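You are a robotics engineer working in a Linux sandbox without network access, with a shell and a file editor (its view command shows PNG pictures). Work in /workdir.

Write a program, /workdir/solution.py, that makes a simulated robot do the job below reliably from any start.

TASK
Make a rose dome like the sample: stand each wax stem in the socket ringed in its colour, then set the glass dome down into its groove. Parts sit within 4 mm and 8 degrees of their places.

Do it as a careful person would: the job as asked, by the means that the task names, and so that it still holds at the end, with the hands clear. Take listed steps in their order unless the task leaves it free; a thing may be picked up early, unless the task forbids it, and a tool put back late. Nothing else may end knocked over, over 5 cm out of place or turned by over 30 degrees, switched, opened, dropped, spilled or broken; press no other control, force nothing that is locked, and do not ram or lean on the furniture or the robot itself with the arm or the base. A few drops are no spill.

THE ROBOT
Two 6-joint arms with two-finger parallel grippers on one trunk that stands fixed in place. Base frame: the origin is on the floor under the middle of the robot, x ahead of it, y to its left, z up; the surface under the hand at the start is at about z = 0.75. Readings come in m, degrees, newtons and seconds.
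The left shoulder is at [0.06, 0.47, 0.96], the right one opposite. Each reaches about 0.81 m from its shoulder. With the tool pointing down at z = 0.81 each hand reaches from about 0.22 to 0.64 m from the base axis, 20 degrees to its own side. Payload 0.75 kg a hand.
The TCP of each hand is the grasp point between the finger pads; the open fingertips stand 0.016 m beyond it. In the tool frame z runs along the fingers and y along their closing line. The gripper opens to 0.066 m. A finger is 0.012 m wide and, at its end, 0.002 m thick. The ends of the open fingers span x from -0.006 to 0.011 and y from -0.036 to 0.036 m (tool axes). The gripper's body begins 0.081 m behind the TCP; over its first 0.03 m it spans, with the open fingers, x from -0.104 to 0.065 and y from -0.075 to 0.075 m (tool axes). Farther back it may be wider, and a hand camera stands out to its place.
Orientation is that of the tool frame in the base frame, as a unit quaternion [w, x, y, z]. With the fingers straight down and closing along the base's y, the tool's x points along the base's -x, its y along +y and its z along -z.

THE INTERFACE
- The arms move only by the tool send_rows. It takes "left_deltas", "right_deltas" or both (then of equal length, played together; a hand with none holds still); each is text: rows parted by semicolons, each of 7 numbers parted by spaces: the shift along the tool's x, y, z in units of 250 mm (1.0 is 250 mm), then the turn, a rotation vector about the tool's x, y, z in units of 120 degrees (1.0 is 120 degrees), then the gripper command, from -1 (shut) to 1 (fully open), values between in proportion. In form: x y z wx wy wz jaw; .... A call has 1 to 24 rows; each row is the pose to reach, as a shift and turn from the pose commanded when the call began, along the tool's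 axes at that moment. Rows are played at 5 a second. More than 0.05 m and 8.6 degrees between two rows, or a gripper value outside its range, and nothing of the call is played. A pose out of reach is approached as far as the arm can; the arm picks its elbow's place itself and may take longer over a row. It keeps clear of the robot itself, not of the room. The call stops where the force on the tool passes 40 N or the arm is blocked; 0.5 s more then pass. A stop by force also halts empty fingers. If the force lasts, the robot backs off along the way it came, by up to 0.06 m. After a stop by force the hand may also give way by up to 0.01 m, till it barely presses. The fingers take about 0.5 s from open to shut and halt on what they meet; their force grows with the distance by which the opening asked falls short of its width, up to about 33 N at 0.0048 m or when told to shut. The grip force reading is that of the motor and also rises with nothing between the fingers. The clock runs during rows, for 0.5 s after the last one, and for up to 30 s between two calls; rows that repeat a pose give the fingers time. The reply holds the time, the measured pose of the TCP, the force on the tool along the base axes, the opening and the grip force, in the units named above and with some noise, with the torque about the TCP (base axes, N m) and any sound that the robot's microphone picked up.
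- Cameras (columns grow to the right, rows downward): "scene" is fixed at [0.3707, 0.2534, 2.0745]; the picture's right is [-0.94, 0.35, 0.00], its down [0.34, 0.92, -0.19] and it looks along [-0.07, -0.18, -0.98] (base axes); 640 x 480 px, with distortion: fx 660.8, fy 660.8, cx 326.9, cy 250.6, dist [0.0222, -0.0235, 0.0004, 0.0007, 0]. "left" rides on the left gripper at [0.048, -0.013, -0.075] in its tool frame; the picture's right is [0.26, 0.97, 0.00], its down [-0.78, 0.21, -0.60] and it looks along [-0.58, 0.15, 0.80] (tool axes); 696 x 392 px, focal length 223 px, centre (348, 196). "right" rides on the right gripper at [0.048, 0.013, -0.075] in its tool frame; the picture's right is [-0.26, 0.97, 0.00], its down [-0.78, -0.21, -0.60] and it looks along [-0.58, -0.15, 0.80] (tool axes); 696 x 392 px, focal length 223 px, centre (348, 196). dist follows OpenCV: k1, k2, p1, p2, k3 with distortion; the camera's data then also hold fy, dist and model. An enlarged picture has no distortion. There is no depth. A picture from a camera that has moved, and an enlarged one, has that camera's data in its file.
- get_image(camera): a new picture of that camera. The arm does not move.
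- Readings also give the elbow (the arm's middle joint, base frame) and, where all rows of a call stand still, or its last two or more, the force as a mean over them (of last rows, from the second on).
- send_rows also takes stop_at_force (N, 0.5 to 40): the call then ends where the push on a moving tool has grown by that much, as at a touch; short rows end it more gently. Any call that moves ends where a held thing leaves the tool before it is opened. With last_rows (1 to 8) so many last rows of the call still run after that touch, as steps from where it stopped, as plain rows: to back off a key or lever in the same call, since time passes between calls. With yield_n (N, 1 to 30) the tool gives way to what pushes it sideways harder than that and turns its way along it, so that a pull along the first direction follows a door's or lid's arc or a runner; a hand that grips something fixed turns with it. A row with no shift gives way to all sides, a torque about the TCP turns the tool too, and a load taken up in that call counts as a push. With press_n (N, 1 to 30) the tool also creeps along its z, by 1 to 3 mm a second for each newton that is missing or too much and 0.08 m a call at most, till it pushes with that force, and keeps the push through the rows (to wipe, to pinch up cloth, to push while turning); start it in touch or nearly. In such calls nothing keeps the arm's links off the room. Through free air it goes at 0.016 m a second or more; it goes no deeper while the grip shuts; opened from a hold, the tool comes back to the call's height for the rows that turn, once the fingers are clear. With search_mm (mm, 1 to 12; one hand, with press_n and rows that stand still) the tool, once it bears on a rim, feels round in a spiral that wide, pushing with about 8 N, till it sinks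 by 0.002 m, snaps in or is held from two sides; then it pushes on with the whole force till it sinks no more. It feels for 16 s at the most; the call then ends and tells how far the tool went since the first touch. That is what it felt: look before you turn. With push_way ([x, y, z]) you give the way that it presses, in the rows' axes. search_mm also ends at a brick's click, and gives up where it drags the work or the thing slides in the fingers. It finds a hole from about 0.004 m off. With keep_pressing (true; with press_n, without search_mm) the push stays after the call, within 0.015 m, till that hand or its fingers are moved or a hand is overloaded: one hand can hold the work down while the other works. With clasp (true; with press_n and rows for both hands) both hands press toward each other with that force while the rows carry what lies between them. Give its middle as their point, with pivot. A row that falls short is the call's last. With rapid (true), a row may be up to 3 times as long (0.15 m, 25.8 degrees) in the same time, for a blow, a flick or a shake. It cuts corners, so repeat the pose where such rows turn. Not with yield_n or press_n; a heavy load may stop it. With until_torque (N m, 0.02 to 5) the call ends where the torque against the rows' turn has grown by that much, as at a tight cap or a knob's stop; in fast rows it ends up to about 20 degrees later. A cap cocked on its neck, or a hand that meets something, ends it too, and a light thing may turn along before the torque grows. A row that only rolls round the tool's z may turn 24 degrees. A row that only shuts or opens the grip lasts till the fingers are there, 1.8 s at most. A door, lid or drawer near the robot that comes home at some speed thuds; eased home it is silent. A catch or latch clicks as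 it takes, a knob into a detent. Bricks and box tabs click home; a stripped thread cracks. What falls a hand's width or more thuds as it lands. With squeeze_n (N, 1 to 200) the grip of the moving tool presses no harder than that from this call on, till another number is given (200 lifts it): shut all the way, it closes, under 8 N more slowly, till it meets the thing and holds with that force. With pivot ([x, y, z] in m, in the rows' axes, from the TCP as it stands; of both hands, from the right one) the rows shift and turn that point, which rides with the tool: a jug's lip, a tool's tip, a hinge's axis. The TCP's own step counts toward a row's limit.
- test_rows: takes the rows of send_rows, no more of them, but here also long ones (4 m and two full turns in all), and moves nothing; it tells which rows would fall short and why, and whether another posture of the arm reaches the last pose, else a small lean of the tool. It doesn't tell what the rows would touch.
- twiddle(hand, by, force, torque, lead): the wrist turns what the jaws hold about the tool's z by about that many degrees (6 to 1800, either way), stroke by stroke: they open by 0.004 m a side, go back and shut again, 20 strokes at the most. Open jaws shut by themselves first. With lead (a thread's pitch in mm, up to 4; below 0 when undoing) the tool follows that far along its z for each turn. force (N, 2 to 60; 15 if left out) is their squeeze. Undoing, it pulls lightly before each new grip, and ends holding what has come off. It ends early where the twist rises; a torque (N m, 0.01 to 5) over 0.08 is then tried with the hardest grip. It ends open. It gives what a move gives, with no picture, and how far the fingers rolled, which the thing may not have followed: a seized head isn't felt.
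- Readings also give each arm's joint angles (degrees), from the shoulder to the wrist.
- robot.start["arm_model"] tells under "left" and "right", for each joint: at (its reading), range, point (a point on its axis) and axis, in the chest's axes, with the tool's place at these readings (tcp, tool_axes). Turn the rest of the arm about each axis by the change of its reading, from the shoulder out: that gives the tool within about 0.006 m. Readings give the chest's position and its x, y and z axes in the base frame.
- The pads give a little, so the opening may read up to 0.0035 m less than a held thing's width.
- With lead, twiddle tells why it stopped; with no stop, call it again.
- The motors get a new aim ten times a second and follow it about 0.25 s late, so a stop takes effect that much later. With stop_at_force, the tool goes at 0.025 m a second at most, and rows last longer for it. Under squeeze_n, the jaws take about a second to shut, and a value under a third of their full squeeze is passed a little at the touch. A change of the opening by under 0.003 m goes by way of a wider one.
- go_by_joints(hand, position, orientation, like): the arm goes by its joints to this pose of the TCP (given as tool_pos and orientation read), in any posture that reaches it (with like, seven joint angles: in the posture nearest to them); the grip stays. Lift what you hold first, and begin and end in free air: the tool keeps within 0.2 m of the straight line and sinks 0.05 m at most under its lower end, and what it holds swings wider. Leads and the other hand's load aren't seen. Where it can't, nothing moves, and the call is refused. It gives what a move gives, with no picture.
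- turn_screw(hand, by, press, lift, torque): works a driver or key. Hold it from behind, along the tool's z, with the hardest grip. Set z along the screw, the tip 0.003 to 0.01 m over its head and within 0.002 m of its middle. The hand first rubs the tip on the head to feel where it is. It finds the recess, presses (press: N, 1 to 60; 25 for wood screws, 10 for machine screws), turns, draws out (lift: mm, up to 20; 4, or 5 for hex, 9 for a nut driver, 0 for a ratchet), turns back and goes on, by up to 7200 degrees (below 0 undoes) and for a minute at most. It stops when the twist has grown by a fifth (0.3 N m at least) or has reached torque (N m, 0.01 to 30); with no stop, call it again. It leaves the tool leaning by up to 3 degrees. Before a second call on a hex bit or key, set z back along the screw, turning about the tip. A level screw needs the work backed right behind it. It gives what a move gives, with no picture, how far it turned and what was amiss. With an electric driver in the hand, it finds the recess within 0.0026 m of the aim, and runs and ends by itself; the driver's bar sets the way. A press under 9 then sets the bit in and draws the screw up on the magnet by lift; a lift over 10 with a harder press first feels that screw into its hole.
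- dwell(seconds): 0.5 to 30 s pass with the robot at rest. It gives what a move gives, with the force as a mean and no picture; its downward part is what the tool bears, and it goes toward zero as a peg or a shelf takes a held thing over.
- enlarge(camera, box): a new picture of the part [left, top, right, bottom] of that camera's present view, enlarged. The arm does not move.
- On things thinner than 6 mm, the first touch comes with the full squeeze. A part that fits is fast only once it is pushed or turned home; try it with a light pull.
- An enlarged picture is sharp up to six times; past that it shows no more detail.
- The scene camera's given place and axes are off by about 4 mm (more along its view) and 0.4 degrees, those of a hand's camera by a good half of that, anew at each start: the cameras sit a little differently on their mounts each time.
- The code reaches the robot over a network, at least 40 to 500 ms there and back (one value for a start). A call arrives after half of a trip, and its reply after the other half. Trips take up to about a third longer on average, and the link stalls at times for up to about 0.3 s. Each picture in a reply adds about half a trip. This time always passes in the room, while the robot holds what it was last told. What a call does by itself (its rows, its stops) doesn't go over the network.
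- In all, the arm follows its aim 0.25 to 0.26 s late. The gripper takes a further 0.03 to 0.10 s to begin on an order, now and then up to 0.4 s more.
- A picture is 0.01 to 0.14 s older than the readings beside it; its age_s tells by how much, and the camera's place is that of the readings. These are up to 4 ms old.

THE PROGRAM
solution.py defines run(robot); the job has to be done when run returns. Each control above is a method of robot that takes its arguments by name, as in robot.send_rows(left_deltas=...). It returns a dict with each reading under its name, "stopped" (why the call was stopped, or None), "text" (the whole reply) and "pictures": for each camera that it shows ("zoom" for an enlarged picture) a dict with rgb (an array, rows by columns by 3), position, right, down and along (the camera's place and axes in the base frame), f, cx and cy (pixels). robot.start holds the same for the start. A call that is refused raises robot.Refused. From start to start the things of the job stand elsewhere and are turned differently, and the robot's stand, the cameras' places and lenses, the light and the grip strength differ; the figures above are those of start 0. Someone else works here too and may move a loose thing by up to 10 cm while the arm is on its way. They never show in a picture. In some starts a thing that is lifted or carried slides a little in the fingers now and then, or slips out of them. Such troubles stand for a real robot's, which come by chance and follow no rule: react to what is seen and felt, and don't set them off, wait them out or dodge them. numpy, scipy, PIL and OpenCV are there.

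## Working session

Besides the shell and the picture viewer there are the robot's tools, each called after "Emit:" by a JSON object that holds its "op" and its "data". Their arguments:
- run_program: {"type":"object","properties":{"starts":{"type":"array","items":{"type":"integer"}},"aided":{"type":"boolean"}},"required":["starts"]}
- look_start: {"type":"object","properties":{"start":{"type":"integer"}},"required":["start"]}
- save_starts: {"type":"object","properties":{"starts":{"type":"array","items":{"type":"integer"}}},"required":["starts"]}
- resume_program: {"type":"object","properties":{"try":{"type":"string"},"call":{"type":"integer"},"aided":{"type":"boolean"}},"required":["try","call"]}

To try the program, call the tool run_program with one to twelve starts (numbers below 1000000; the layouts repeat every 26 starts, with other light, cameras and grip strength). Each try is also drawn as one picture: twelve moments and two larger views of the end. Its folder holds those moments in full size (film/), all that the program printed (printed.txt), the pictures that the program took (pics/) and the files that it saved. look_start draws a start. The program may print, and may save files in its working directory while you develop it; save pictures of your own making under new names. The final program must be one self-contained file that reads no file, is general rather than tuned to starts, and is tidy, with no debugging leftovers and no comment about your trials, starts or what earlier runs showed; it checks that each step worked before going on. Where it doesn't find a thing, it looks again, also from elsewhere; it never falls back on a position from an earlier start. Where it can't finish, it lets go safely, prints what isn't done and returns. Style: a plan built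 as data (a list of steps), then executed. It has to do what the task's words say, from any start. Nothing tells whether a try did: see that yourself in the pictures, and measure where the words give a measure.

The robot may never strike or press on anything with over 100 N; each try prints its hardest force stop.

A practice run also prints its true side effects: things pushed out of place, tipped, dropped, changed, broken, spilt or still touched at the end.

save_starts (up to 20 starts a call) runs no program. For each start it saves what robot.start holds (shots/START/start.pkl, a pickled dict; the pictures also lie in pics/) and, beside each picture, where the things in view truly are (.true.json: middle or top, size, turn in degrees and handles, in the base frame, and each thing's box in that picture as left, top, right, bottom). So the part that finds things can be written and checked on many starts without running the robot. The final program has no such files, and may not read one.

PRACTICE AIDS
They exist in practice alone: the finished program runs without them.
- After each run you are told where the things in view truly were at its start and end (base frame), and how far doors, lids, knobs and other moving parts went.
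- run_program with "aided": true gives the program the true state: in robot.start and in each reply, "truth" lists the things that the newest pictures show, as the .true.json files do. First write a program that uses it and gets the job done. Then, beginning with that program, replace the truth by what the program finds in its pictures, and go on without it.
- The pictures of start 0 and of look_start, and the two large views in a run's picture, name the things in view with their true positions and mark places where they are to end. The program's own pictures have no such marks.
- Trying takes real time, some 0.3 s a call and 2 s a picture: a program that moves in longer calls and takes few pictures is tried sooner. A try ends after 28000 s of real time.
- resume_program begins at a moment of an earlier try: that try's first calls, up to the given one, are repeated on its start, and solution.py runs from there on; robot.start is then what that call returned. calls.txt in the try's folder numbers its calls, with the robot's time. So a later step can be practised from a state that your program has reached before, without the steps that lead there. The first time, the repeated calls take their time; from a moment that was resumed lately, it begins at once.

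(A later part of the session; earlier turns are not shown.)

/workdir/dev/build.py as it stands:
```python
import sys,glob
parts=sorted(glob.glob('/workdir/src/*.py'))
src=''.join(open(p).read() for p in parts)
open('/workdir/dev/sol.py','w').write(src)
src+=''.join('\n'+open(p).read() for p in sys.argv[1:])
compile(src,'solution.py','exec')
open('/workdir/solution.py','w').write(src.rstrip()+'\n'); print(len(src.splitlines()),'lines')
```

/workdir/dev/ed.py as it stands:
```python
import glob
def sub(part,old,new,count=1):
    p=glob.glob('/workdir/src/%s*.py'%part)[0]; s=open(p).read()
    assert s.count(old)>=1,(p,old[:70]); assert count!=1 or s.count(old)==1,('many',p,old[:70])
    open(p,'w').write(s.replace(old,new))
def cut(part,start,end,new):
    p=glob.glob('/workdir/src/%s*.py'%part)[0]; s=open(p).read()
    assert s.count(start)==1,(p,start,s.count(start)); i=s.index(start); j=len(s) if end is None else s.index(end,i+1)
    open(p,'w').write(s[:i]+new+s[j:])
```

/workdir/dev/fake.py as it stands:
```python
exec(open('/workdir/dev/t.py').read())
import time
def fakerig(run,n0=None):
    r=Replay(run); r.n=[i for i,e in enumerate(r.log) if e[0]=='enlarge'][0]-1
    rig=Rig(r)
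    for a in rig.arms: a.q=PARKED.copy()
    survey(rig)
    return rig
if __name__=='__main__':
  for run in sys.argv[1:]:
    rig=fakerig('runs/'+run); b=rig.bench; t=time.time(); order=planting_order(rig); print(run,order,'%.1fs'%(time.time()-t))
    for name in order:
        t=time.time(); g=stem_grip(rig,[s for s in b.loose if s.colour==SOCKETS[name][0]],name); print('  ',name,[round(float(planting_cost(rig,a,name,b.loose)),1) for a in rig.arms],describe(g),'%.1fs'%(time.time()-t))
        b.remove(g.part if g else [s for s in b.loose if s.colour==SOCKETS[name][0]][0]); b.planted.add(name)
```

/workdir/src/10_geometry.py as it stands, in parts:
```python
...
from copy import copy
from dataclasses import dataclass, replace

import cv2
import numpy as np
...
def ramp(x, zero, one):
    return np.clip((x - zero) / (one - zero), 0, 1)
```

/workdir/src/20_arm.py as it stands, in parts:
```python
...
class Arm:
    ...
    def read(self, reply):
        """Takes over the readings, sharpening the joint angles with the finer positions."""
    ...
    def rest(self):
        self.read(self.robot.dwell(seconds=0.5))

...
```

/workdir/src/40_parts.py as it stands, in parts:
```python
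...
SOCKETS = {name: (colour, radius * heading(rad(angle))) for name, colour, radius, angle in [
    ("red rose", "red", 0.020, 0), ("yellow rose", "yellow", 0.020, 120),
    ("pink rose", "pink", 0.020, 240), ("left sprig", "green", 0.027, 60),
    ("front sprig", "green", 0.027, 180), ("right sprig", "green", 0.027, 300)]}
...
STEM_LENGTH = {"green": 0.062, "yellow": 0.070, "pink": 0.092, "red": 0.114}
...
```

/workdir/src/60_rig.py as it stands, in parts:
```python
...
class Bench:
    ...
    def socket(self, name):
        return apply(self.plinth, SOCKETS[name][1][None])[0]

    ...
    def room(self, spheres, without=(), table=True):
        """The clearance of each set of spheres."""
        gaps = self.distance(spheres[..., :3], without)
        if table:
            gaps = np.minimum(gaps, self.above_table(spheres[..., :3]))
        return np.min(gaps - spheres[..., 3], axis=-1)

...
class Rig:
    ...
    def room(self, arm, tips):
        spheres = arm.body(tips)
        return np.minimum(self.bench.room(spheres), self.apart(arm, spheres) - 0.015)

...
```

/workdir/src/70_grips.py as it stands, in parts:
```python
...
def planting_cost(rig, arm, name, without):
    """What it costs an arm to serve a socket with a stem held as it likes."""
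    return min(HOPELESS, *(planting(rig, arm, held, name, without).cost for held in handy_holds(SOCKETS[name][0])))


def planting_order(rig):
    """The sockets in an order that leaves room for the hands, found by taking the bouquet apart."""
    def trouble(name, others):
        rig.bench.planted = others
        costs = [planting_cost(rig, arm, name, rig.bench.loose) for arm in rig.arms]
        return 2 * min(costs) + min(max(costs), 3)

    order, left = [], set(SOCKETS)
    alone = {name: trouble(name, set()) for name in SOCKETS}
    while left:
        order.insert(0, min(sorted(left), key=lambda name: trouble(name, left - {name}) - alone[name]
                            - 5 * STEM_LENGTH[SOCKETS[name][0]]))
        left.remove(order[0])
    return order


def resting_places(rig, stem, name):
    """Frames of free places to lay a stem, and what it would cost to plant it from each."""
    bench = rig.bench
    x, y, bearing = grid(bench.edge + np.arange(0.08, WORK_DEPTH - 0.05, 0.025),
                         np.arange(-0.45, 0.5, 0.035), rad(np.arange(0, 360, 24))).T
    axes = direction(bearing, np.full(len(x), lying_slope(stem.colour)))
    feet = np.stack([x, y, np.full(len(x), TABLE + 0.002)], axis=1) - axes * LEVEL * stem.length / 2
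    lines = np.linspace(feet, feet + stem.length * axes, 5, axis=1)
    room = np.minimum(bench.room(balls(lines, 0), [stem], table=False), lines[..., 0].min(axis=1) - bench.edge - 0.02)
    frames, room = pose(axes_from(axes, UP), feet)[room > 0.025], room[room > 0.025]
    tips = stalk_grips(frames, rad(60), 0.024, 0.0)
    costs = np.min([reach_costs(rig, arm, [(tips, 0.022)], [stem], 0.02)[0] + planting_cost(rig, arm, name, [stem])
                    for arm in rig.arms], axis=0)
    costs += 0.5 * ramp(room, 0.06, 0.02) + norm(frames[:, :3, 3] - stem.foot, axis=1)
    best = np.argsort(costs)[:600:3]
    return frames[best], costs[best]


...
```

```bash
cd /workdir && python3 - <<'E'
exec(open('/workdir/dev/ed.py').read())
cut('70','def planting_order','def resting_places','''def planting_order(rig):
    """The low sprigs first, then the roses in the order that leaves the hands most room."""
    @cache
    def trouble(name, earlier):
        rig.bench.planted = {*sprigs, *earlier}
        costs = [planting_cost(rig, arm, name, rig.bench.loose) for arm in rig.arms]
        rig.bench.planted = set()
        return 2 * min(costs) + min(max(costs), 3)

    sprigs = [name for name in SOCKETS if SOCKETS[name][0] == "green"]
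    roses = min(itertools.permutations(name for name in SOCKETS if name not in sprigs),
                key=lambda order: sum(trouble(name, frozenset(order[:k])) for k, name in enumerate(order)))
    return sorted(sprigs, key=lambda name: -rig.bench.socket(name)[0]) + list(roses)


''')
sub('10','from dataclasses import dataclass, replace\n','from dataclasses import dataclass, replace\nfrom functools import cache\n')
E
(python3 dev/fake.py 006_start0 006_start11 006_start4 006_start7 > /tmp/a.txt 2>&1 &  python3 dev/fake.py 007_start2 006_start1 006_start8 006_start9 > /tmp/b.txt 2>&1; wait); cat /tmp/a.txt /tmp/b.txt | sed 's/ stem//; s/ y -\?0.0//'
```

```text
006_start0 ['left sprig', 'right sprig', 'front sprig', 'red rose', 'yellow rose', 'pink rose'] 2.7s
   left sprig [0.3, 0.3] green direct right cost 1.01 open 22 lean 66 place 16.0 bite 4.0 roll 0 q [ 56  34  91   8  43 152] 4.5s
   right sprig [0.3, 0.3] green direct right cost 1.01 open 22 lean 66 place 16.0 bite 4.0 roll 0 q [ 64  56  49 -12  80 -65] 3.0s
   front sprig [0.3, 0.3] green direct left cost 1.01 open 22 lean 66 place 16.0 bite 4.0 roll 0 q [ 59  35  90  -7  67 -27] 1.5s
   red rose [0.2, 0.2] red direct left cost 0.69 open 22 lean 72 place 68.5 bite 3.6 roll -32 q [ 53  36  94 -12  81 -91] 0.9s
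   yellow rose [1.4, 5.1] yellow CARRY right cost 4.12 open 22 lean 70 place 25.5 bite 4.4 roll 10 q [  55   27  105  -16   43 -158] 5.5s
   pink rose [10.0, 0.2] pink CARRY left cost 3.62 open 22 lean 85 place 36.5 bite 5.0 roll -10 q [  31   55   51   -8   81 -160] 4.4s
006_start11 ['right sprig', 'left sprig', 'front sprig', 'red rose', 'yellow rose', 'pink rose'] 2.6s
   right sprig [0.3, 0.3] green direct right cost 1.55 open 15 lean 66 place 18.0 bite 2.9 roll -10 q [ 58  51  59 -17  65 -66] 2.7s
   left sprig [0.3, 0.9] green direct left cost 2.37 open 10 lean 66 place 19.0 bite 2.7 roll 20 q [ 30  57  51  -9  51 -99] 1.3s
   front sprig [0.3, 0.3] green direct left cost 2.84 open 10 lean 66 place 19.0 bite 1.8 roll -31 q [52 53 61 10 33 91] 0.8s
   red rose [0.2, 0.2] red direct left cost 0.24 open 22 lean 54 place 58.0 bite 5.0 roll 0 q [ 22  27 110 -44  43 -72] 1.5s
   yellow rose [0.7, 9.7] yellow direct left cost 4.26 open 10 lean 54 place 22.3 bite 2.1 roll 31 q [  8  23 127  71  37 109] 3.1s
   pink rose [4.5, 0.1] pink CARRY left cost 6.66 open 22 lean -70 place 50.2 bite 5.0 roll -10 q [ 35  22 112 -21  41 122] 4.2s
006_start4 ['right sprig', 'left sprig', 'front sprig', 'red rose', 'yellow rose', 'pink rose'] 2.8s
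   right sprig [0.3, 0.3] green direct left cost 1.01 open 22 lean 66 place 16.0 bite 4.0 roll 0 q [14 32 96  1 65  3] 2.1s
   left sprig [0.3, 0.4] green direct left cost 1.64 open 15 lean 66 place 16.0 bite 4.0 roll 0 q [  45   47   68  -13   59 -119] 1.3s
   front sprig [0.3, 0.3] green CARRY left cost 2.28 open 22 lean -85 place 16.0 bite 4.5 roll 0 q [ 19  47  67   2  61 158] 2.8s
   red rose [0.2, 0.2] red direct right cost 0.64 open 22 lean 72 place 68.5 bite 5.0 roll 20 q [27 54 54 18 56 66] 0.6s
   yellow rose [0.9, 8.8] yellow direct left cost 1.42 open 22 lean 54 place 19.2 bite 4.2 roll 0 q [ 64  47  71 -28  61 -87] 2.9s
   pink rose [2.9, 0.6] pink CARRY left cost 5.45 open 15 lean -85 place 50.2 bite 5.0 roll -32 q [ 32  49  68  -4  31 105] 2.6s
006_start7 ['left sprig', 'right sprig', 'front sprig', 'pink rose', 'red rose', 'yellow rose'] 2.6s
   left sprig [0.3, 0.3] green direct left cost 1.02 open 22 lean 66 place 16.0 bite 4.0 roll 0 q [ 58  36  87  13  48 122] 2.5s
   right sprig [0.5, 0.6] green CARRY left cost 3.17 open 22 lean 100 place 18.0 bite 3.8 roll 0 q [ 50  59  46 -21  69  73] 5.7s
   front sprig [0.3, 3.9] green direct left cost 4.49 open 15 lean 66 place 19.0 bite 3.1 roll -10 q [ 56  51  59 -13  80 -88] 2.8s
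   pink rose [1.9, 2.0] pink direct left cost 3.79 open 22 lean 54 place 43.3 bite 5.0 roll 0 q [ 31  14 136  51  35  59] 4.1s
   red rose [0.2, 0.3] red direct left cost 0.26 open 22 lean 72 place 68.5 bite 5.0 roll 0 q [ 67  50  59   5  61 153] 2.5s
   yellow rose [1.1, 5.2] yellow CARRY left cost 3.14 open 22 lean 85 place 16.0 bite 4.7 roll 0 q [  27   34   90    5   61 -142] 4.1s
007_start2 ['left sprig', 'right sprig', 'front sprig', 'red rose', 'yellow rose', 'pink rose'] 2.4s
   left sprig [0.3, 0.7] green direct left cost 1.01 open 22 lean 66 place 16.0 bite 4.0 roll 0 q [ 18  54  54  13  68 108] 2.2s
   right sprig [0.3, 3.9] green direct left cost 1.02 open 22 lean 66 place 16.0 bite 4.0 roll 0 q [ 33  16 125  20  33 108] 1.4s
   front sprig [0.3, 0.3] green direct left cost 2.57 open 10 lean 66 place 19.0 bite 2.7 roll 20 q [ 36  61  41 -24  73 -39] 0.6s
   red rose [0.2, 0.3] red direct left cost 0.26 open 22 lean 66 place 68.5 bite 5.0 roll 0 q [  7  32  95   6  36 163] 1.5s
   yellow rose [0.3, 10.0] yellow direct left cost 0.84 open 22 lean 54 place 19.2 bite 4.2 roll 0 q [ 1 35 94 11 74 20] 1.5s
   pink rose [2.0, 2.0] pink direct left cost 3.91 open 22 lean 60 place 43.3 bite 5.0 roll 0 q [ 24  54  55 -16  85 -46] 4.1s
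006_start1 ['right sprig', 'left sprig', 'front sprig', 'pink rose', 'yellow rose', 'red rose'] 2.8s
   right sprig [0.3, 0.3] green direct left cost 1.25 open 22 lean 66 place 16.0 bite 4.0 roll 0 q [ 15  18 121   5  28 165] 2.7s
   left sprig [0.3, 0.5] green direct left cost 2.26 open 22 lean 66 place 19.0 bite 2.5 roll -10 q [35 37 86 17 47 83] 2.0s
   front sprig [0.4, 0.3] green direct left cost 2.84 open 10 lean 66 place 17.0 bite 2.3 roll -20 q [ 59  38  88  -4  77 -68] 1.0s
   pink rose [1.8, 0.1] pink CARRY right cost 2.31 open 22 lean 85 place 22.8 bite 5.0 roll 0 q [  63   51   57    2   74 -142] 4.6s
   yellow rose [1.3, 5.0] yellow CARRY left cost 3.37 open 22 lean 85 place 16.0 bite 4.7 roll 0 q [ 41  46  67   6  62 -52] 4.8s
   red rose [0.2, 0.5] red CARRY left cost 2.38 open 22 lean -100 place 47.5 bite 4.4 roll -10 q [ 43  53  57   0  51 149] 3.4s
006_start8 ['right sprig', 'left sprig', 'front sprig', 'red rose', 'yellow rose', 'pink rose'] 2.7s
   right sprig [0.3, 0.3] green direct right cost 1.01 open 22 lean 66 place 16.0 bite 4.0 roll 0 q [  56   40   80  -14   54 -111] 2.6s
   left sprig [0.3, 0.5] green direct left cost 1.31 open 22 lean 60 place 16.0 bite 3.6 roll 0 q [ 15  38  86 -10  73 -27] 1.1s
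   front sprig [0.3, 0.3] none 1.0s
   red rose [0.2, 0.2] red direct left cost 0.23 open 22 lean 54 place 58.0 bite 5.0 roll 0 q [27 38 90 12 79 21] 1.6s
   yellow rose [0.8, 8.9] yellow direct left cost 1.48 open 22 lean 54 place 19.2 bite 4.2 roll 0 q [ 25  44  76   7  36 166] 1.6s
   pink rose [4.1, 0.3] pink direct right cost 0.24 open 22 lean 72 place 43.3 bite 3.9 roll 20 q [ 61  52  59 -13  51 148] 2.4s
006_start9 ['right sprig', 'left sprig', 'front sprig', 'red rose', 'yellow rose', 'pink rose'] 2.5s
   right sprig [0.3, 0.3] green direct left cost 1.67 open 15 lean 66 place 18.0 bite 2.9 roll -10 q [28 58 46 16 70 73] 1.7s
   left sprig [0.3, 0.3] green direct left cost 2.73 open 10 lean 66 place 19.0 bite 1.8 roll -31 q [ 25  47  74 -25  30 149] 1.1s
   front sprig [0.3, 0.3] green CARRY left cost 2.29 open 22 lean 85 place 16.0 bite 4.5 roll 0 q [14 38 83  0 53 -3] 2.8s
   red rose [0.2, 0.2] red direct left cost 0.27 open 22 lean 72 place 68.5 bite 5.0 roll 0 q [49 48 63  3 79 16] 1.5s
   yellow rose [1.1, 8.5] yellow direct left cost 2.29 open 22 lean 54 place 16.0 bite 3.5 roll 0 q [ 23  16 130  47  29  81] 1.8s
   pink rose [10.0, 0.1] pink CARRY left cost 3.42 open 22 lean -55 place 43.3 bite 4.8 roll -10 q [ 56  37  91 -28  66 148] 4.4s
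```

```bash
cd /workdir && python3 - <<'E'
exec(open('/workdir/dev/ed.py').read())
cut('70','def planting_order','def resting_places','''def planting_order(rig):
    """The two far sprigs first, then the rest in the order that leaves the hands most room and
    does not take leaves past low rose heads."""
    bench = rig.bench

    @cache
    def trouble(name, earlier):
        bench.planted = {*first, *earlier}
        costs = [planting_cost(rig, arm, name, bench.loose) for arm in rig.arms]
        bench.planted = set()
        brushing = sum(ramp(STEM_LENGTH[SOCKETS[rose][0]], 0.095, 0.07) for rose in earlier)
        return 2 * min(costs) + 0.3 * min(max(costs), 3) + 8 * brushing * (name in sprigs)

    sprigs = [name for name in SOCKETS if SOCKETS[name][0] == "green"]
    first = sorted(sprigs, key=lambda name: -bench.socket(name)[0])[:2]
    return [*first, *min(itertools.permutations(name for name in SOCKETS if name not in first),
                         key=lambda rest: sum(trouble(name, frozenset(rest[:k])) for k, name in enumerate(rest)))]


''')
E
python3 dev/build.py dev/hook.py
```

```text
1842 lines
```

Emit:
{"op": "run_program", "data": {"starts": [0,1,6,12], "aided": true}}

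```text
start 0: the program ran to its end; ended at 591 s after 408 calls; force stops 0; side effects: rd yellow is still touched; picture: runs/013_start0/film.png
truly, at the start (base frame, m): yellow wax rose stem middle [0.356, -0.127, 0.759], turned -51.0 degrees; pink wax rose stem middle [0.541, 0.234, 0.759], turned -103.0 degrees; red wax rose stem middle [0.315, 0.259, 0.758], turned -53.0 degrees; green leaf sprig middle [0.308, 0.124, 0.756], turned -14.0 degrees; green leaf sprig middle [0.334, -0.032, 0.756], turned -17.0 degrees; green leaf sprig middle [0.345, 0.019, 0.756], turned 133.0 degrees; glass dome middle [0.491, -0.17, 0.833], turned 146.0 degrees; walnut plinth middle [0.445, -0.02, 0.764], turned -90.0 degrees; finished sample middle [0.439, -0.365, 0.838], turned -90.0 degrees; drying block middle [0.41, 0.175, 0.762], turned -90.0 degrees; warming plate cord middle [0.649, -0.24, 0.757]
truly, at the end (base frame, m): yellow wax rose stem middle [0.367, -0.107, 0.934], turned -169.0 degrees; pink wax rose stem middle [0.541, 0.234, 0.759], turned -103.0 degrees; red wax rose stem middle [0.464, -0.022, 0.817], turned 92.0 degrees; green leaf sprig middle [0.419, -0.02, 0.791], turned -3.0 degrees; green leaf sprig middle [0.459, 0.005, 0.791], turned 80.0 degrees; green leaf sprig middle [0.46, -0.042, 0.791], turned 8.0 degrees; glass dome middle [0.491, -0.17, 0.833], turned 146.0 degrees; walnut plinth middle [0.445, -0.02, 0.764], turned -90.0 degrees; finished sample middle [0.439, -0.365, 0.838], turned -90.0 degrees; drying block middle [0.41, 0.175, 0.762], turned -90.0 degrees; warming plate cord middle [0.649, -0.24, 0.757]; fan button middle [0.754, 0.041, 0.779], slid to -0.0 (shut 0.0, open 0.002)
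truly, parts that move: fan button slides from 0 (shut) to 2 (open) mm: -0 at the start, -0 to -0 on the way, -0 at the end; fan rotor turns from 0 (shut) to 360 (open) degrees: 0 at the start, 0 to 0 on the way, 0 at the end; dial turns from 0 (shut) to 355 (open) degrees: 0 at the start, 0 to 0 on the way, 0 at the end; top drawer unit drawer slides from 0 (shut) to 535 (open) mm: 0 at the start, 0 to 0 on the way, 0 at the end
^^^^^^^^
  File "solution.py", line 1176, in travel
    arm.swing_to(q)
    ~~~~~~~~~~~~^^^
  File "solution.py", line 353, in swing_to
    raise Setback(f"the {self.name} arm would not move: {refusal}") from None
<run_path>.Setback: the left arm would not move: it found no way there; nothing moved

real 558 s, cpu 111 s

start 1: the program ran to its end; ended at 122 s after 96 calls; force stops 0; side effects: none; picture: runs/013_start1/film.png
truly, at the start (base frame, m): yellow wax rose stem middle [0.458, 0.083, 0.759], turned -1.0 degrees; pink wax rose stem middle [0.281, 0.015, 0.759], turned -67.0 degrees; red wax rose stem middle [0.525, 0.021, 0.759], turned 15.0 degrees; green leaf sprig middle [0.261, 0.15, 0.756], turned -38.0 degrees; green leaf sprig middle [0.459, 0.136, 0.756], turned 138.0 degrees; green leaf sprig middle [0.435, 0.362, 0.756], turned 152.0 degrees; glass dome middle [0.491, -0.226, 0.833], turned -95.0 degrees; drying block middle [0.36, 0.175, 0.762], turned -90.0 degrees; walnut plinth middle [0.395, -0.02, 0.764], turned -90.0 degrees; finished sample middle [0.389, -0.365, 0.838], turned -90.0 degrees; warming plate middle [0.688, 0.263, 0.804], turned -88.0 degrees; fan button middle [0.704, 0.041, 0.779], slid to -0.0 (shut 0.0, open 0.002); warming plate cord middle [0.599, -0.24, 0.757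]; blue hand fan middle [0.725, 0.047, 0.768], turned -74.0 degrees; fan rotor middle [0.773, 0.061, 0.768], turned to 0.0 degrees (shut 0.0, open 360.0)
truly, at the end (base frame, m): yellow wax rose stem middle [0.458, 0.083, 0.759], turned -1.0 degrees; pink wax rose stem middle [0.281, 0.015, 0.759], turned -67.0 degrees; red wax rose stem middle [0.525, 0.021, 0.759], turned 15.0 degrees; green leaf sprig middle [0.261, 0.15, 0.756], turned -38.0 degrees; green leaf sprig middle [0.459, 0.136, 0.756], turned 138.0 degrees; green leaf sprig middle [0.435, 0.362, 0.756], turned 152.0 degrees; glass dome middle [0.491, -0.226, 0.833], turned -95.0 degrees; walnut plinth middle [0.395, -0.02, 0.764], turned -90.0 degrees; warming plate cord middle [0.599, -0.24, 0.757]; fan button middle [0.704, 0.041, 0.779], slid to -0.0 (shut 0.0, open 0.002); finished sample middle [0.389, -0.365, 0.838], turned -90.0 degrees; drying block middle [0.36, 0.175, 0.762], turned -90.0 degrees; blue hand fan middle [0.725, 0.047, 0.768], turned -74.0 degrees; fan rotor middle [0.773, 0.061, 0.768], turned to 0.0 degrees (shut 0.0, open 360.0); dial middle [0.7, -0.39, 0.798], turned to 0.0 degrees (shut 0.0, open 355.0); warming plate middle [0.688, 0.263, 0.804], turned -88.0 degrees
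truly, parts that move: fan button slides from 0 (shut) to 2 (open) mm: -0 at the start, -0 to -0 on the way, -0 at the end; fan rotor turns from 0 (shut) to 360 (open) degrees: 0 at the start, 0 to 0 on the way, 0 at the end; dial turns from 0 (shut) to 355 (open) degrees: 0 at the start, 0 to 0 on the way, 0 at the end; top drawer unit drawer slides from 0 (shut) to 535 (open) mm: 0 at the start, 0 to 0 on the way, 0 at the end
     ~~~~^^^^^
  File "solution.py", line 1754, in run
    calibrate(rig, arm)
    ~~~~~~~~~^^^^^^^^^^
  File "solution.py", line 1264, in calibrate
    raise Setback(f"the {arm.name} camera's views of the plinth do not agree")
<run_path>.Setback: the right camera's views of the plinth do not agree

real 114 s, cpu 15 s

start 6: the program ran to its end; ended at 245 s after 187 calls; force stops 0; side effects: rd sprig1 is still touched; picture: runs/013_start6/film.png
truly, at the start (base frame, m): yellow wax rose stem middle [0.245, 0.211, 0.759], turned 159.0 degrees; pink wax rose stem middle [0.279, 0.345, 0.759], turned 102.0 degrees; red wax rose stem middle [0.516, 0.163, 0.759], turned -80.0 degrees; green leaf sprig middle [0.454, 0.291, 0.756], turned 5.0 degrees; green leaf sprig middle [0.382, 0.313, 0.756], turned -72.0 degrees; green leaf sprig middle [0.551, 0.066, 0.756], turned -103.0 degrees; glass dome middle [0.374, -0.187, 0.833], turned -94.0 degrees; walnut plinth middle [0.395, -0.02, 0.764], turned -90.0 degrees; drying block middle [0.36, 0.175, 0.762], turned -90.0 degrees; finished sample middle [0.389, -0.365, 0.838], turned -90.0 degrees; warming plate cord middle [0.599, -0.24, 0.757]; warming plate middle [0.688, 0.263, 0.804], turned -88.0 degrees; fan button middle [0.704, 0.041, 0.779], slid to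 -0.0 (shut 0.0, open 0.002)
truly, at the end (base frame, m): yellow wax rose stem middle [0.245, 0.211, 0.759], turned 159.0 degrees; pink wax rose stem middle [0.279, 0.345, 0.759], turned 102.0 degrees; red wax rose stem middle [0.516, 0.163, 0.759], turned -80.0 degrees; green leaf sprig middle [0.411, -0.043, 0.791], turned 8.0 degrees; green leaf sprig middle [0.393, 0.307, 0.83], turned -71.0 degrees; green leaf sprig middle [0.551, 0.066, 0.756], turned -103.0 degrees; glass dome middle [0.374, -0.187, 0.833], turned -94.0 degrees; drying block middle [0.36, 0.175, 0.762], turned -90.0 degrees; warming plate middle [0.688, 0.263, 0.804], turned -88.0 degrees; walnut plinth middle [0.395, -0.02, 0.764], turned -90.0 degrees; grey petal veiner middle [0.704, 0.485, 0.764], turned -83.0 degrees; pink silicone mould sheet middle [0.749, 0.475, 0.754], turned -89.0 degrees; fan button middle [0.704, 0.041, 0.779], slid to -0.0 (shut 0.0, open 0.002); finished sample middle [0.389, -0.365, 0.838], turned -90.0 degrees; blue hand fan middle [0.725, 0.047, 0.768], turned -74.0 degrees; black curved tweezers middle [0.789, 0.465, 0.76], turned -14.0 degrees
truly, parts that move: fan button slides from 0 (shut) to 2 (open) mm: -0 at the start, -0 to -0 on the way, -0 at the end; fan rotor turns from 0 (shut) to 360 (open) degrees: 0 at the start, 0 to 0 on the way, 0 at the end; dial turns from 0 (shut) to 355 (open) degrees: 0 at the start, 0 to 0 on the way, 0 at the end; sprung tweezer leaf turns from 0 (shut) to 6 (open) degrees: -0 at the start, -0 to -0 on the way, -0 at the end
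^^^^^^^^
  File "solution.py", line 1176, in travel
    arm.swing_to(q)
    ~~~~~~~~~~~~^^^
  File "solution.py", line 353, in swing_to
    raise Setback(f"the {self.name} arm would not move: {refusal}") from None
<run_path>.Setback: the left arm would not move: it found no way there; nothing moved

real 236 s, cpu 43 s

start 12: the program ran to its end; ended at 250 s after 188 calls; force stops 1, the hardest at 40 N; side effects: none; picture: runs/013_start12/film.png
truly, at the start (base frame, m): yellow wax rose stem middle [0.387, 0.342, 0.759], turned -130.0 degrees; pink wax rose stem middle [0.606, 0.104, 0.759], turned 2.0 degrees; red wax rose stem middle [0.382, -0.02, 0.759], turned -175.0 degrees; green leaf sprig middle [0.36, 0.246, 0.756], turned -31.0 degrees; green leaf sprig middle [0.446, 0.405, 0.756], turned -15.0 degrees; green leaf sprig middle [0.397, 0.106, 0.756], turned -107.0 degrees; glass dome middle [0.505, -0.134, 0.833], turned -167.0 degrees; walnut plinth middle [0.495, 0.03, 0.764], turned -90.0 degrees; finished sample middle [0.489, -0.315, 0.838], turned -90.0 degrees; drying block middle [0.46, 0.225, 0.762], turned -90.0 degrees; warming plate cord middle [0.699, -0.19, 0.757]
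truly, at the end (base frame, m): yellow wax rose stem middle [0.387, 0.342, 0.759], turned -130.0 degrees; pink wax rose stem middle [0.606, 0.104, 0.759], turned 2.0 degrees; red wax rose stem middle [0.382, -0.02, 0.759], turned -175.0 degrees; green leaf sprig middle [0.36, 0.246, 0.756], turned -31.0 degrees; green leaf sprig middle [0.445, 0.405, 0.756], turned -15.0 degrees; green leaf sprig middle [0.51, 0.053, 0.791], turned -13.0 degrees; glass dome middle [0.505, -0.134, 0.833], turned -167.0 degrees; drying block middle [0.46, 0.225, 0.762], turned -90.0 degrees; warming plate middle [0.788, 0.313, 0.804], turned -88.0 degrees; walnut plinth middle [0.495, 0.03, 0.764], turned -90.0 degrees; grey petal veiner middle [0.804, 0.535, 0.764], turned -83.0 degrees; pink silicone mould sheet middle [0.849, 0.525, 0.754], turned -89.0 degrees; orange modelling tool middle [0.817, 0.639, 0.76], turned -132.0 degrees
truly, parts that move: fan button slides from 0 (shut) to 2 (open) mm: -0 at the start, -0 to -0 on the way, -0 at the end; fan rotor turns from 0 (shut) to 360 (open) degrees: 0 at the start, 0 to 0 on the way, 0 at the end; dial turns from 0 (shut) to 355 (open) degrees: 0 at the start, 0 to 0 on the way, 0 at the end; top drawer unit drawer slides from 0 (shut) to 535 (open) mm: 0 at the start, 0 to 0 on the way, 0 at the end; sprung tweezer leaf turns from 0 (shut) to 6 (open) degrees: -0 at the start, -0 to -0 on the way, -0 at the end
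 340, in take_reply
    raise Setback(f"the {self.name} arm was stopped: {reply['stopped']}")
<run_path>.Setback: the left arm was stopped: stopped in row 4 (left hand): the force on the tool passed its limit at 40 N (the readings are from after the stop); the commanded pose is now the measured one

real 236 s, cpu 41 s
```

```bash
cd /workdir && ls && wc -l src/*.py && cat src/10_geometry.py src/20_arm.py
```

```text
dev
pics
runs
shots
solution.py
src
start0
  118 src/10_geometry.py
  284 src/20_arm.py
  230 src/30_view.py
  260 src/40_parts.py
   89 src/50_survey.py
  287 src/60_rig.py
  241 src/70_grips.py
  231 src/80_stems.py
   19 src/90_plan.py
 1759 total
"""Builds a rose dome: stands six wax stems in their sockets and sets the glass dome over them.

The arms are first calibrated on the plinth's coloured rings. Every part is then located
in several pictures before it is gripped, located again in the fingers, steered into
its place by sight and checked there. Units are metres and radians.
"""
import itertools
from contextlib import suppress
from copy import copy
from dataclasses import dataclass, replace
from functools import cache

import cv2
import numpy as np
from scipy.spatial.distance import cdist
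from scipy.spatial.transform import Rotation

rad, deg, norm = np.radians, np.degrees, np.linalg.norm

TABLE = 0.75
UP = np.array([0.0, 0.0, 1.0])
LEVEL = np.array([1.0, 1.0, 0.0])


class Setback(Exception):
    """An action did not have the effect it should have had."""


# ---------------------------------------------------------------- geometry

def unit(v):
    return v / np.maximum(norm(v, axis=-1, keepdims=True), 1e-12)


def angle_between(a, b):
    return np.arccos(np.clip(np.sum(unit(a) * unit(b), axis=-1), -1, 1))


def heading(angle):
    return np.stack([np.cos(angle), np.sin(angle), np.zeros_like(angle)], axis=-1)


def direction(bearing, rise):
    return heading(bearing) * np.cos(rise)[..., None] + UP * np.sin(rise)[..., None]


def rot_y(angle):
    c, s = np.cos(angle), np.sin(angle)
    return np.array([[c, 0, s], [0, 1.0, 0], [-s, 0, c]])


def rot_z(angle):
    c, s = np.cos(angle), np.sin(angle)
    return np.array([[c, -s, 0], [s, c, 0], [0, 0, 1.0]])


def rot(vector):
    return cv2.Rodrigues(np.array(vector, float))[0]


def rotvec(matrix):
    return Rotation.from_matrix(matrix).as_rotvec()


def swing(a, b):
    """The smallest rotation that takes direction a to direction b."""
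    return rot(unit(np.cross(a, b)) * angle_between(a, b))


def axes_from(z, toward_x):
    """Rotations with the given z axes and their x axes as near to `toward_x` as can be."""
    y = unit(np.cross(z, toward_x))
    return np.stack([np.cross(y, z), y, np.broadcast_to(z, y.shape)], axis=-1)


def pose(rotation=np.eye(3), position=(0, 0, 0)):
    """A 4 x 4 transform, or a stack of them."""
    rotation, position = np.asarray(rotation), np.asarray(position)
    out = np.zeros(np.broadcast_shapes(rotation.shape[:-2], position.shape[:-1]) + (4, 4))
    out[..., :3, :3], out[..., :3, 3], out[..., 3, 3] = rotation, position, 1
    return out


def inverse(frame):
    return np.linalg.inv(frame)


def apply(frame, points):
    """Points (n x 3) carried by a transform, or by each of a stack."""
    return points @ np.swapaxes(frame[..., :3, :3], -1, -2) + frame[..., None, :3, 3]


def shifted(frame, shift):
    return pose(frame[..., :3, :3], frame[..., :3, 3] + shift)


def turned_about(point, rotation):
    return pose(rotation, point - rotation @ point)


def blend(a, b, share):
    """The pose a share of the way from a to b."""
    turn = rot(rotvec(a[:3, :3].T @ b[:3, :3]) * share)
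    return pose(a[:3, :3] @ turn, a[:3, 3] + (b[:3, 3] - a[:3, 3]) * share)


def circle(radius, height, count):
    return radius * heading(np.arange(count) * 2 * np.pi / count) + height * UP


def grid(*values):
    """Every combination of the values, one to a row."""
    return np.array(list(itertools.product(*values)), float)


def ramp(x, zero, one):
    return np.clip((x - zero) / (one - zero), 0, 1)


# ---------------------------------------------------------------- arms

UPPER_ARM = np.array([0.05955, 0.0, 0.3])
FOREARM = 0.3
WRIST_TO_TCP = 0.1998
JOINT_LOW = rad([-175, -104, 2, -175, -105, -175])
JOINT_HIGH = rad([175, 70, 165, 175, 126, 175])
FULL_OPENING = 0.066
HAND_LENS = (222.8, 348.0, 196.0, (696, 392))

# Expected size of each error that calibration finds: joint zeros, camera shift and
# turn, base shift and turn, joint flex per N m.
ERROR_SIZE = np.array([rad(2.5)] * 6 + [0.003] * 3 + [rad(0.3)] * 3
                      + [0.012, 0.012, 0.003] + [rad(0.3), rad(0.3), rad(0.6)] + [0.002] * 6)


def finger_section(depth, opening, counts=(2, 2)):
    """Points over the cross-section of the finger at +y, some depth behind its end."""
    return grid(np.linspace(-0.0049 - min(0.4 * depth, 0.03), 0.005 + min(0.29 * depth, 0.021), counts[0]),
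                opening / 2 + np.linspace(0.1 * depth - 0.0003, 0.0012 + min(0.47 * depth, 0.0265),
                                          counts[1]), [-depth])


def finger_solids(opening):
    corners = np.vstack([finger_section(depth, opening) for depth in (0, 0.056, 0.072)])
    return [corners, corners * [1, -1, 1]]


def balls(points, radius):
    """Spheres, as rows of x, y, z and radius."""
    return np.concatenate([points, np.broadcast_to(radius, points.shape[:-1])[..., None]], axis=-1)


def hand_balls(opening):
    """Spheres that cover a hand, in its tip frame."""
    def box(*spans):
        return grid(*(np.linspace(low, high, (high - low) // 25 + 2) / 1000 for low, high in spans))

    finger = np.vstack([balls(finger_section(depth, opening, (3 + (depth > 0.02), 2)), 0.07 * depth)
                        for depth in (0, 0.005, 0.011, 0.018, 0.026, 0.036, 0.047, 0.06, 0.075)])
    body = np.vstack([box((-36, 22), (-71, 71), (-111, -91)), box((-115, -50), (-18, 18), (-149, -112)),
                      box((40, 56), (-21, 21), (-105, -89))])
    wrist = np.outer([-0.13, -0.16, -0.19, -0.215], UP)
    return np.vstack([finger, finger * [1, -1, 1, 1], balls(body, 0.011), balls(wrist, 0.045)])


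class Arm:
    """One arm. Its `tip` frame has the tool's axes and lies midway between the fingers' ends.
    `held` is the part in the fingers, in that frame; `claimed` lists tip poses still to come."""

    def __init__(self, robot, name):
        self.robot, self.name = robot, name
        self.side = side = 1 if name == "right" else -1
        start = robot.start
        self.shoulder = np.round(np.add(start["chest position"],
                                        start["arm_model"][name]["point"][1]), 3)
        axes = [[-0.2566 * side, 0.9665, 0], [-0.7752, -0.2058 * side, -0.5973],
                [-0.5773, -0.1532 * side, 0.802]]
        self.mount = pose(rot(rotvec(np.transpose(axes))), [0.0477, 0.0127 * side, -0.0747])
        self.tip_mount = pose(position=[0.0039, 0, 0.016])
        self.errors = np.zeros(len(ERROR_SIZE))
        self.jaw = start[name + "_opening"]
        self.held = None
        self.claimed = []
        self.read(start)
        self.command = self.links(self.q)[0]

    # Kinematics

    def links(self, q):
        """The nominal tool pose, and a point on and the direction of each joint's axis."""
        turret = rot_z(self.side * q[0])
        elbow = self.shoulder + turret @ rot_y(q[1]) @ UPPER_ARM
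        forearm = turret @ rot_y(q[1] + q[2])
        wrist = elbow + FOREARM * forearm[:, 2]
        rolled = forearm @ rot_z(self.side * q[3])
        tool = rolled @ rot_y(q[4]) @ rot_z(self.side * q[5])
        points = np.array([self.shoulder, self.shoulder, elbow, wrist, wrist, wrist])
        axes = np.array([self.side * UP, turret[:, 1], turret[:, 1], self.side * forearm[:, 2],
                         rolled[:, 1], self.side * tool[:, 2]])
        return pose(tool, wrist + WRIST_TO_TCP * tool[:, 2]), points, axes

    def gravity(self, q):
        """The torque that the weight of the arm and its load puts on each joint."""
        tool, points, axes = self.links(q)
        shoulder, elbow, wrist = points[1:4]
        mass = np.array([0, 0.8, 0.32, 0.41, 0.12, 0.6, self.held.mass if self.held else 0])
        centre = np.array([shoulder, 0.3 * shoulder + 0.7 * elbow, 0.65 * elbow + 0.35 * wrist,
                           0.16 * elbow + 0.84 * wrist, wrist + 0.045 * tool[:3, 2],
                           tool[:3] @ [-0.012, 0, -0.095, 1], tool[:3, 3]])
        carried = np.triu(np.ones((6, 7))) * mass
        lever = carried @ centre - carried.sum(1)[:, None] * points
        return 9.81 * (lever[:, 0] * axes[:, 1] - lever[:, 1] * axes[:, 0])

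    def friction(self, q):
        """Middle and half width of the band, about its command, in which each joint can rest."""
        torque = self.gravity(q)
        sag = torque * [0, 0.158, 0.125, 0.8, 0.3, 0]
        band = np.array([0.09, 0.15, 0.27, 0.08, 0.13, 0.03]) + abs(torque) * [0, 0.083, 0, 0, 0, 0]
        return rad(sag), rad(band)

    def base(self, errors):
        return shifted(turned_about(self.shoulder, rot(errors[15:18])), errors[12:15])

    def tool_at(self, q, errors):
        return self.base(errors) @ self.links(q + errors[:6] + errors[18:] * self.gravity(q))[0]

    def camera_mount(self, errors):
        return pose(rot(errors[9:12]) @ self.mount[:3, :3], self.mount[:3, 3] + errors[6:9])

    def tip_at(self, q):
        return self.tool_at(q, self.errors) @ self.tip_mount

    @property
    def tip(self):
        return self.tip_at(self.q)

    @property
    def carried(self):
        """The held part, in the base frame."""
        return replace(self.held, frame=self.tip @ self.held.frame)

    @property
    def eye(self):
        """The camera's pose in the tip frame."""
        return inverse(self.tip_mount) @ self.camera_mount(self.errors)

    def postures(self, tips, errors=None):
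        """For a stack of tip poses, the joint angles with the wrist bent either way
        (n x 2 x 6); NaN where out of reach. Flex is left out."""
        errors = self.errors if errors is None else errors
        tools = inverse(self.base(errors)) @ tips @ inverse(self.tip_mount)
        wrist = tools[:, :3, 3] - WRIST_TO_TCP * tools[:, :3, 2] - self.shoulder
        upper, crank = norm(UPPER_ARM), np.arctan2(UPPER_ARM[0], UPPER_ARM[2])
        span = norm(wrist, axis=1)
        span = np.where((span < upper + FOREARM - 1e-4) & (span > 0.15), span, np.nan)
        bearing = np.arctan2(wrist[:, 1], wrist[:, 0])
        dip = np.arctan2(norm(wrist[:, :2], axis=1), wrist[:, 2])
        lift = dip - np.arccos((upper**2 + span**2 - FOREARM**2) / (2 * upper * span)) - crank
        pitch = dip + np.arccos((FOREARM**2 + span**2 - upper**2) / (2 * FOREARM * span))
        along = heading(bearing) * np.sin(pitch)[:, None] + UP * np.cos(pitch)[:, None]
        across = heading(bearing + np.pi / 2)
        m = np.stack([np.cross(across, along), across, along], axis=1) @ tools[:, :3, :3]
        q = np.stack([np.stack([self.side * bearing, lift, pitch - lift,
                                self.side * np.arctan2(way * m[:, 1, 2], way * m[:, 0, 2]),
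                                way * np.arccos(np.clip(m[:, 2, 2], -1, 1)),
                                self.side * np.arctan2(way * m[:, 2, 1], -way * m[:, 2, 0])], axis=1)
                      for way in (1, -1)], axis=1) - errors[:6]
        inside = np.all((q > JOINT_LOW + rad(3)) & (q < JOINT_HIGH - rad(3)), axis=2)
        return np.where(inside[..., None], q, np.nan)

    def joints_for(self, tip, near, errors=None):
        """The joint readings nearest to `near` that give this tip pose."""
        errors = self.errors if errors is None else errors
        options = [q for q in self.postures(tip[None], errors)[0] if np.isfinite(q[0])]
        if not options:
            raise Setback(f"the {self.name} arm cannot reach a pose")
        q = min(options, key=lambda q: norm(q - near))
        return q - errors[18:] * self.gravity(q)

    def body(self, tips, opening=None):
        """For a stack of tip poses, spheres that cover the arm and the hand: as it is, with
        its load, or else empty and opened so far."""
        hand = hand_balls(self.opening if opening is None else opening)
        if self.held and opening is None:
            hand = np.vstack([hand, self.held.balls])
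        wrist = tips[:, :3, 3] - (WRIST_TO_TCP + self.tip_mount[2, 3]) * tips[:, :3, 2]
        span = wrist - self.shoulder
        bend = np.sqrt(np.maximum(FOREARM**2 - np.sum(span**2, axis=1, keepdims=True) / 4, 0))
        elbow = self.shoulder + span / 2 + bend * unit(np.cross(np.cross(span, UP), span))
        limbs = np.concatenate([np.linspace(wrist, elbow, 8, axis=1)[:, 1:],
                                np.linspace(elbow, self.shoulder, 6, axis=1)[:, 1:4]], axis=1)
        return np.concatenate([balls(apply(tips, hand[:, :3]), hand[:, 3]), balls(limbs, 0.058)], axis=1)

    def calibrate(self, sightings, plinth):
        """Fits the arm's errors to (joint readings, plinth pose as the camera saw it) pairs, and
        tells by how much each sighting is then missed."""
        def misses(x):
            errors, rows = x * ERROR_SIZE, []
            for q, seen in sightings:
                expected = inverse(self.tool_at(q, errors) @ self.camera_mount(errors)) @ plinth
                turn = cv2.Rodrigues(expected[:3, :3] @ seen[:3, :3].T)[0].ravel()
                rows += [(expected - seen)[:3, 3] / [0.00025, 0.00025, 0.0004], turn / rad([0.15, 0.15, 0.07])]
            return np.concatenate(rows)

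        x, _, gaps = solve(misses, len(ERROR_SIZE), rounds=10)
        self.errors = x * ERROR_SIZE
        return 0.00025 * norm(gaps.reshape(-1, 6)[:, :3], axis=1)

    # Motion

    def read(self, reply):
        """Takes over the readings, sharpening the joint angles with the finer positions."""
        q = rad(np.delete(reply[self.name + "_joint angles"], 2))
        tool, points, axes = self.links(q)
        at_tool = np.cross(axes, tool[:3, 3] - points).T
        at_elbow = np.cross(axes, points[2] - points).T * [1, 1, 0, 0, 0, 0]
        slopes = np.vstack([at_tool / 1e-4, at_elbow / 2.5e-4, np.eye(6) / rad(0.04)])
        gaps = np.concatenate([(reply[self.name + "_tool_pos"] - tool[:3, 3]) / 1e-4,
                               (reply[self.name + "_elbow"] - points[2]) / 2.5e-4, np.zeros(6)])
        self.q = q + np.linalg.lstsq(slopes, gaps, rcond=None)[0]
        self.opening = reply[self.name + "_opening"]

    def play(self, commands, jaws=None, **options):
        """Sends commanded tool poses as rows."""
        jaws = [self.jaw] * len(commands) if jaws is None else jaws
        for first in range(0, len(commands), 24):
            origin, rows = inverse(self.command), []
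            for self.command, self.jaw in zip(commands[first:first + 24], jaws[first:]):
                step = origin @ self.command
                row = [*step[:3, 3] / 0.25, *rotvec(step[:3, :3]) / rad(120),
                       np.clip(2 * self.jaw / FULL_OPENING - 1, -1, 1)]
                rows.append(" ".join(f"{x:.6f}" for x in row))
            reply = self.robot.send_rows(**{self.name + "_deltas": "; ".join(rows)}, **options)
            self.take_reply(reply)

    def take_reply(self, reply):
        self.read(reply)
        if reply["stopped"]:
            self.command = self.links(self.q - self.friction(self.q)[0])[0]
            raise Setback(f"the {self.name} arm was stopped: {reply['stopped']}")

    def swing_to(self, q):
        """A long move through free air, by the joints."""
        sag, band = self.friction(q)
        aim = q - sag + band * np.sign(q - self.q)
        command = self.links(aim)[0]
        x, y, z, w = Rotation.from_matrix(command[:3, :3]).as_quat().tolist()
        try:
            reply = self.robot.go_by_joints(hand=self.name, position=command[:3, 3].tolist(),
                                            orientation=[w, x, y, z],
                                            like=np.insert(deg(aim), 2, 0).tolist())
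        except self.robot.Refused as refusal:
            raise Setback(f"the {self.name} arm would not move: {refusal}") from None
        self.command = command
        self.take_reply(reply)

    def rest(self):
        self.read(self.robot.dwell(seconds=0.5))

    def follow(self, path):
        """Runs through joint angles, leading each moving joint by its friction."""
        commands, last, before = [], self.command, self.q
        travel = np.sum(np.abs(np.diff([self.q, *path], axis=0)), axis=0)
        for q in path:
            sag, band = self.friction(q)
            lead = np.sign(q - before) * ramp(travel, rad(0.01), rad(0.03))
            command = self.links(q - sag + lead * band)[0]
            step = inverse(last) @ command
            parts = int(max(norm(step[:3, 3]) / 0.045, norm(rotvec(step[:3, :3])) / rad(8))) + 1
            commands += [blend(last, command, (k + 1) / parts) for k in range(parts)]
            last, before = command, q
        self.play(commands)

    def glide(self, target, speed=0.06):
        """Moves the tip along a straight line, easing in and out."""
        origin = self.tip
        way = max(norm(target[:3, 3] - origin[:3, 3]),
                  0.1 * norm(rotvec(origin[:3, :3].T @ target[:3, :3])))
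        count = int(np.ceil(5 * way / speed)) + 2
        path = [self.q]
        for share in np.sin(np.linspace(0, np.pi / 2, count + 1)[1:]) ** 1.5:
            path.append(self.joints_for(blend(origin, target, share), path[-1]))
            if np.max(abs(path[-1] - path[-2])) > rad(40):
                raise Setback(f"the {self.name} wrist would have to flip")
        self.follow(path[1:])

    def settle(self, target, tolerance, rounds=3):
        """Takes up what friction has left of a move."""
        for _ in range(rounds):
            if norm((self.tip - target)[:3, 3] * [1, 1, 0.6]) < tolerance:
                return
            sag, band = self.friction(self.q)
            aim = self.joints_for(self.command @ self.tip_mount, self.q, 0 * self.errors)
            gap = 0.8 * (self.joints_for(target, self.q) - self.q)
            slack = np.maximum(0.8 * band - np.sign(gap) * (aim + sag - self.q), 0)
            command = self.links(aim + gap + np.sign(gap) * slack * ramp(abs(gap), rad(0.01), rad(0.05)))[0]
            self.play([blend(self.command, command, 0.7), command, command])

    def set_jaw(self, width, rows=1, **options):
        widths = np.linspace(self.jaw, width, rows + 1)[1:]
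        self.play([self.command] * rows, list(widths), **options)
```

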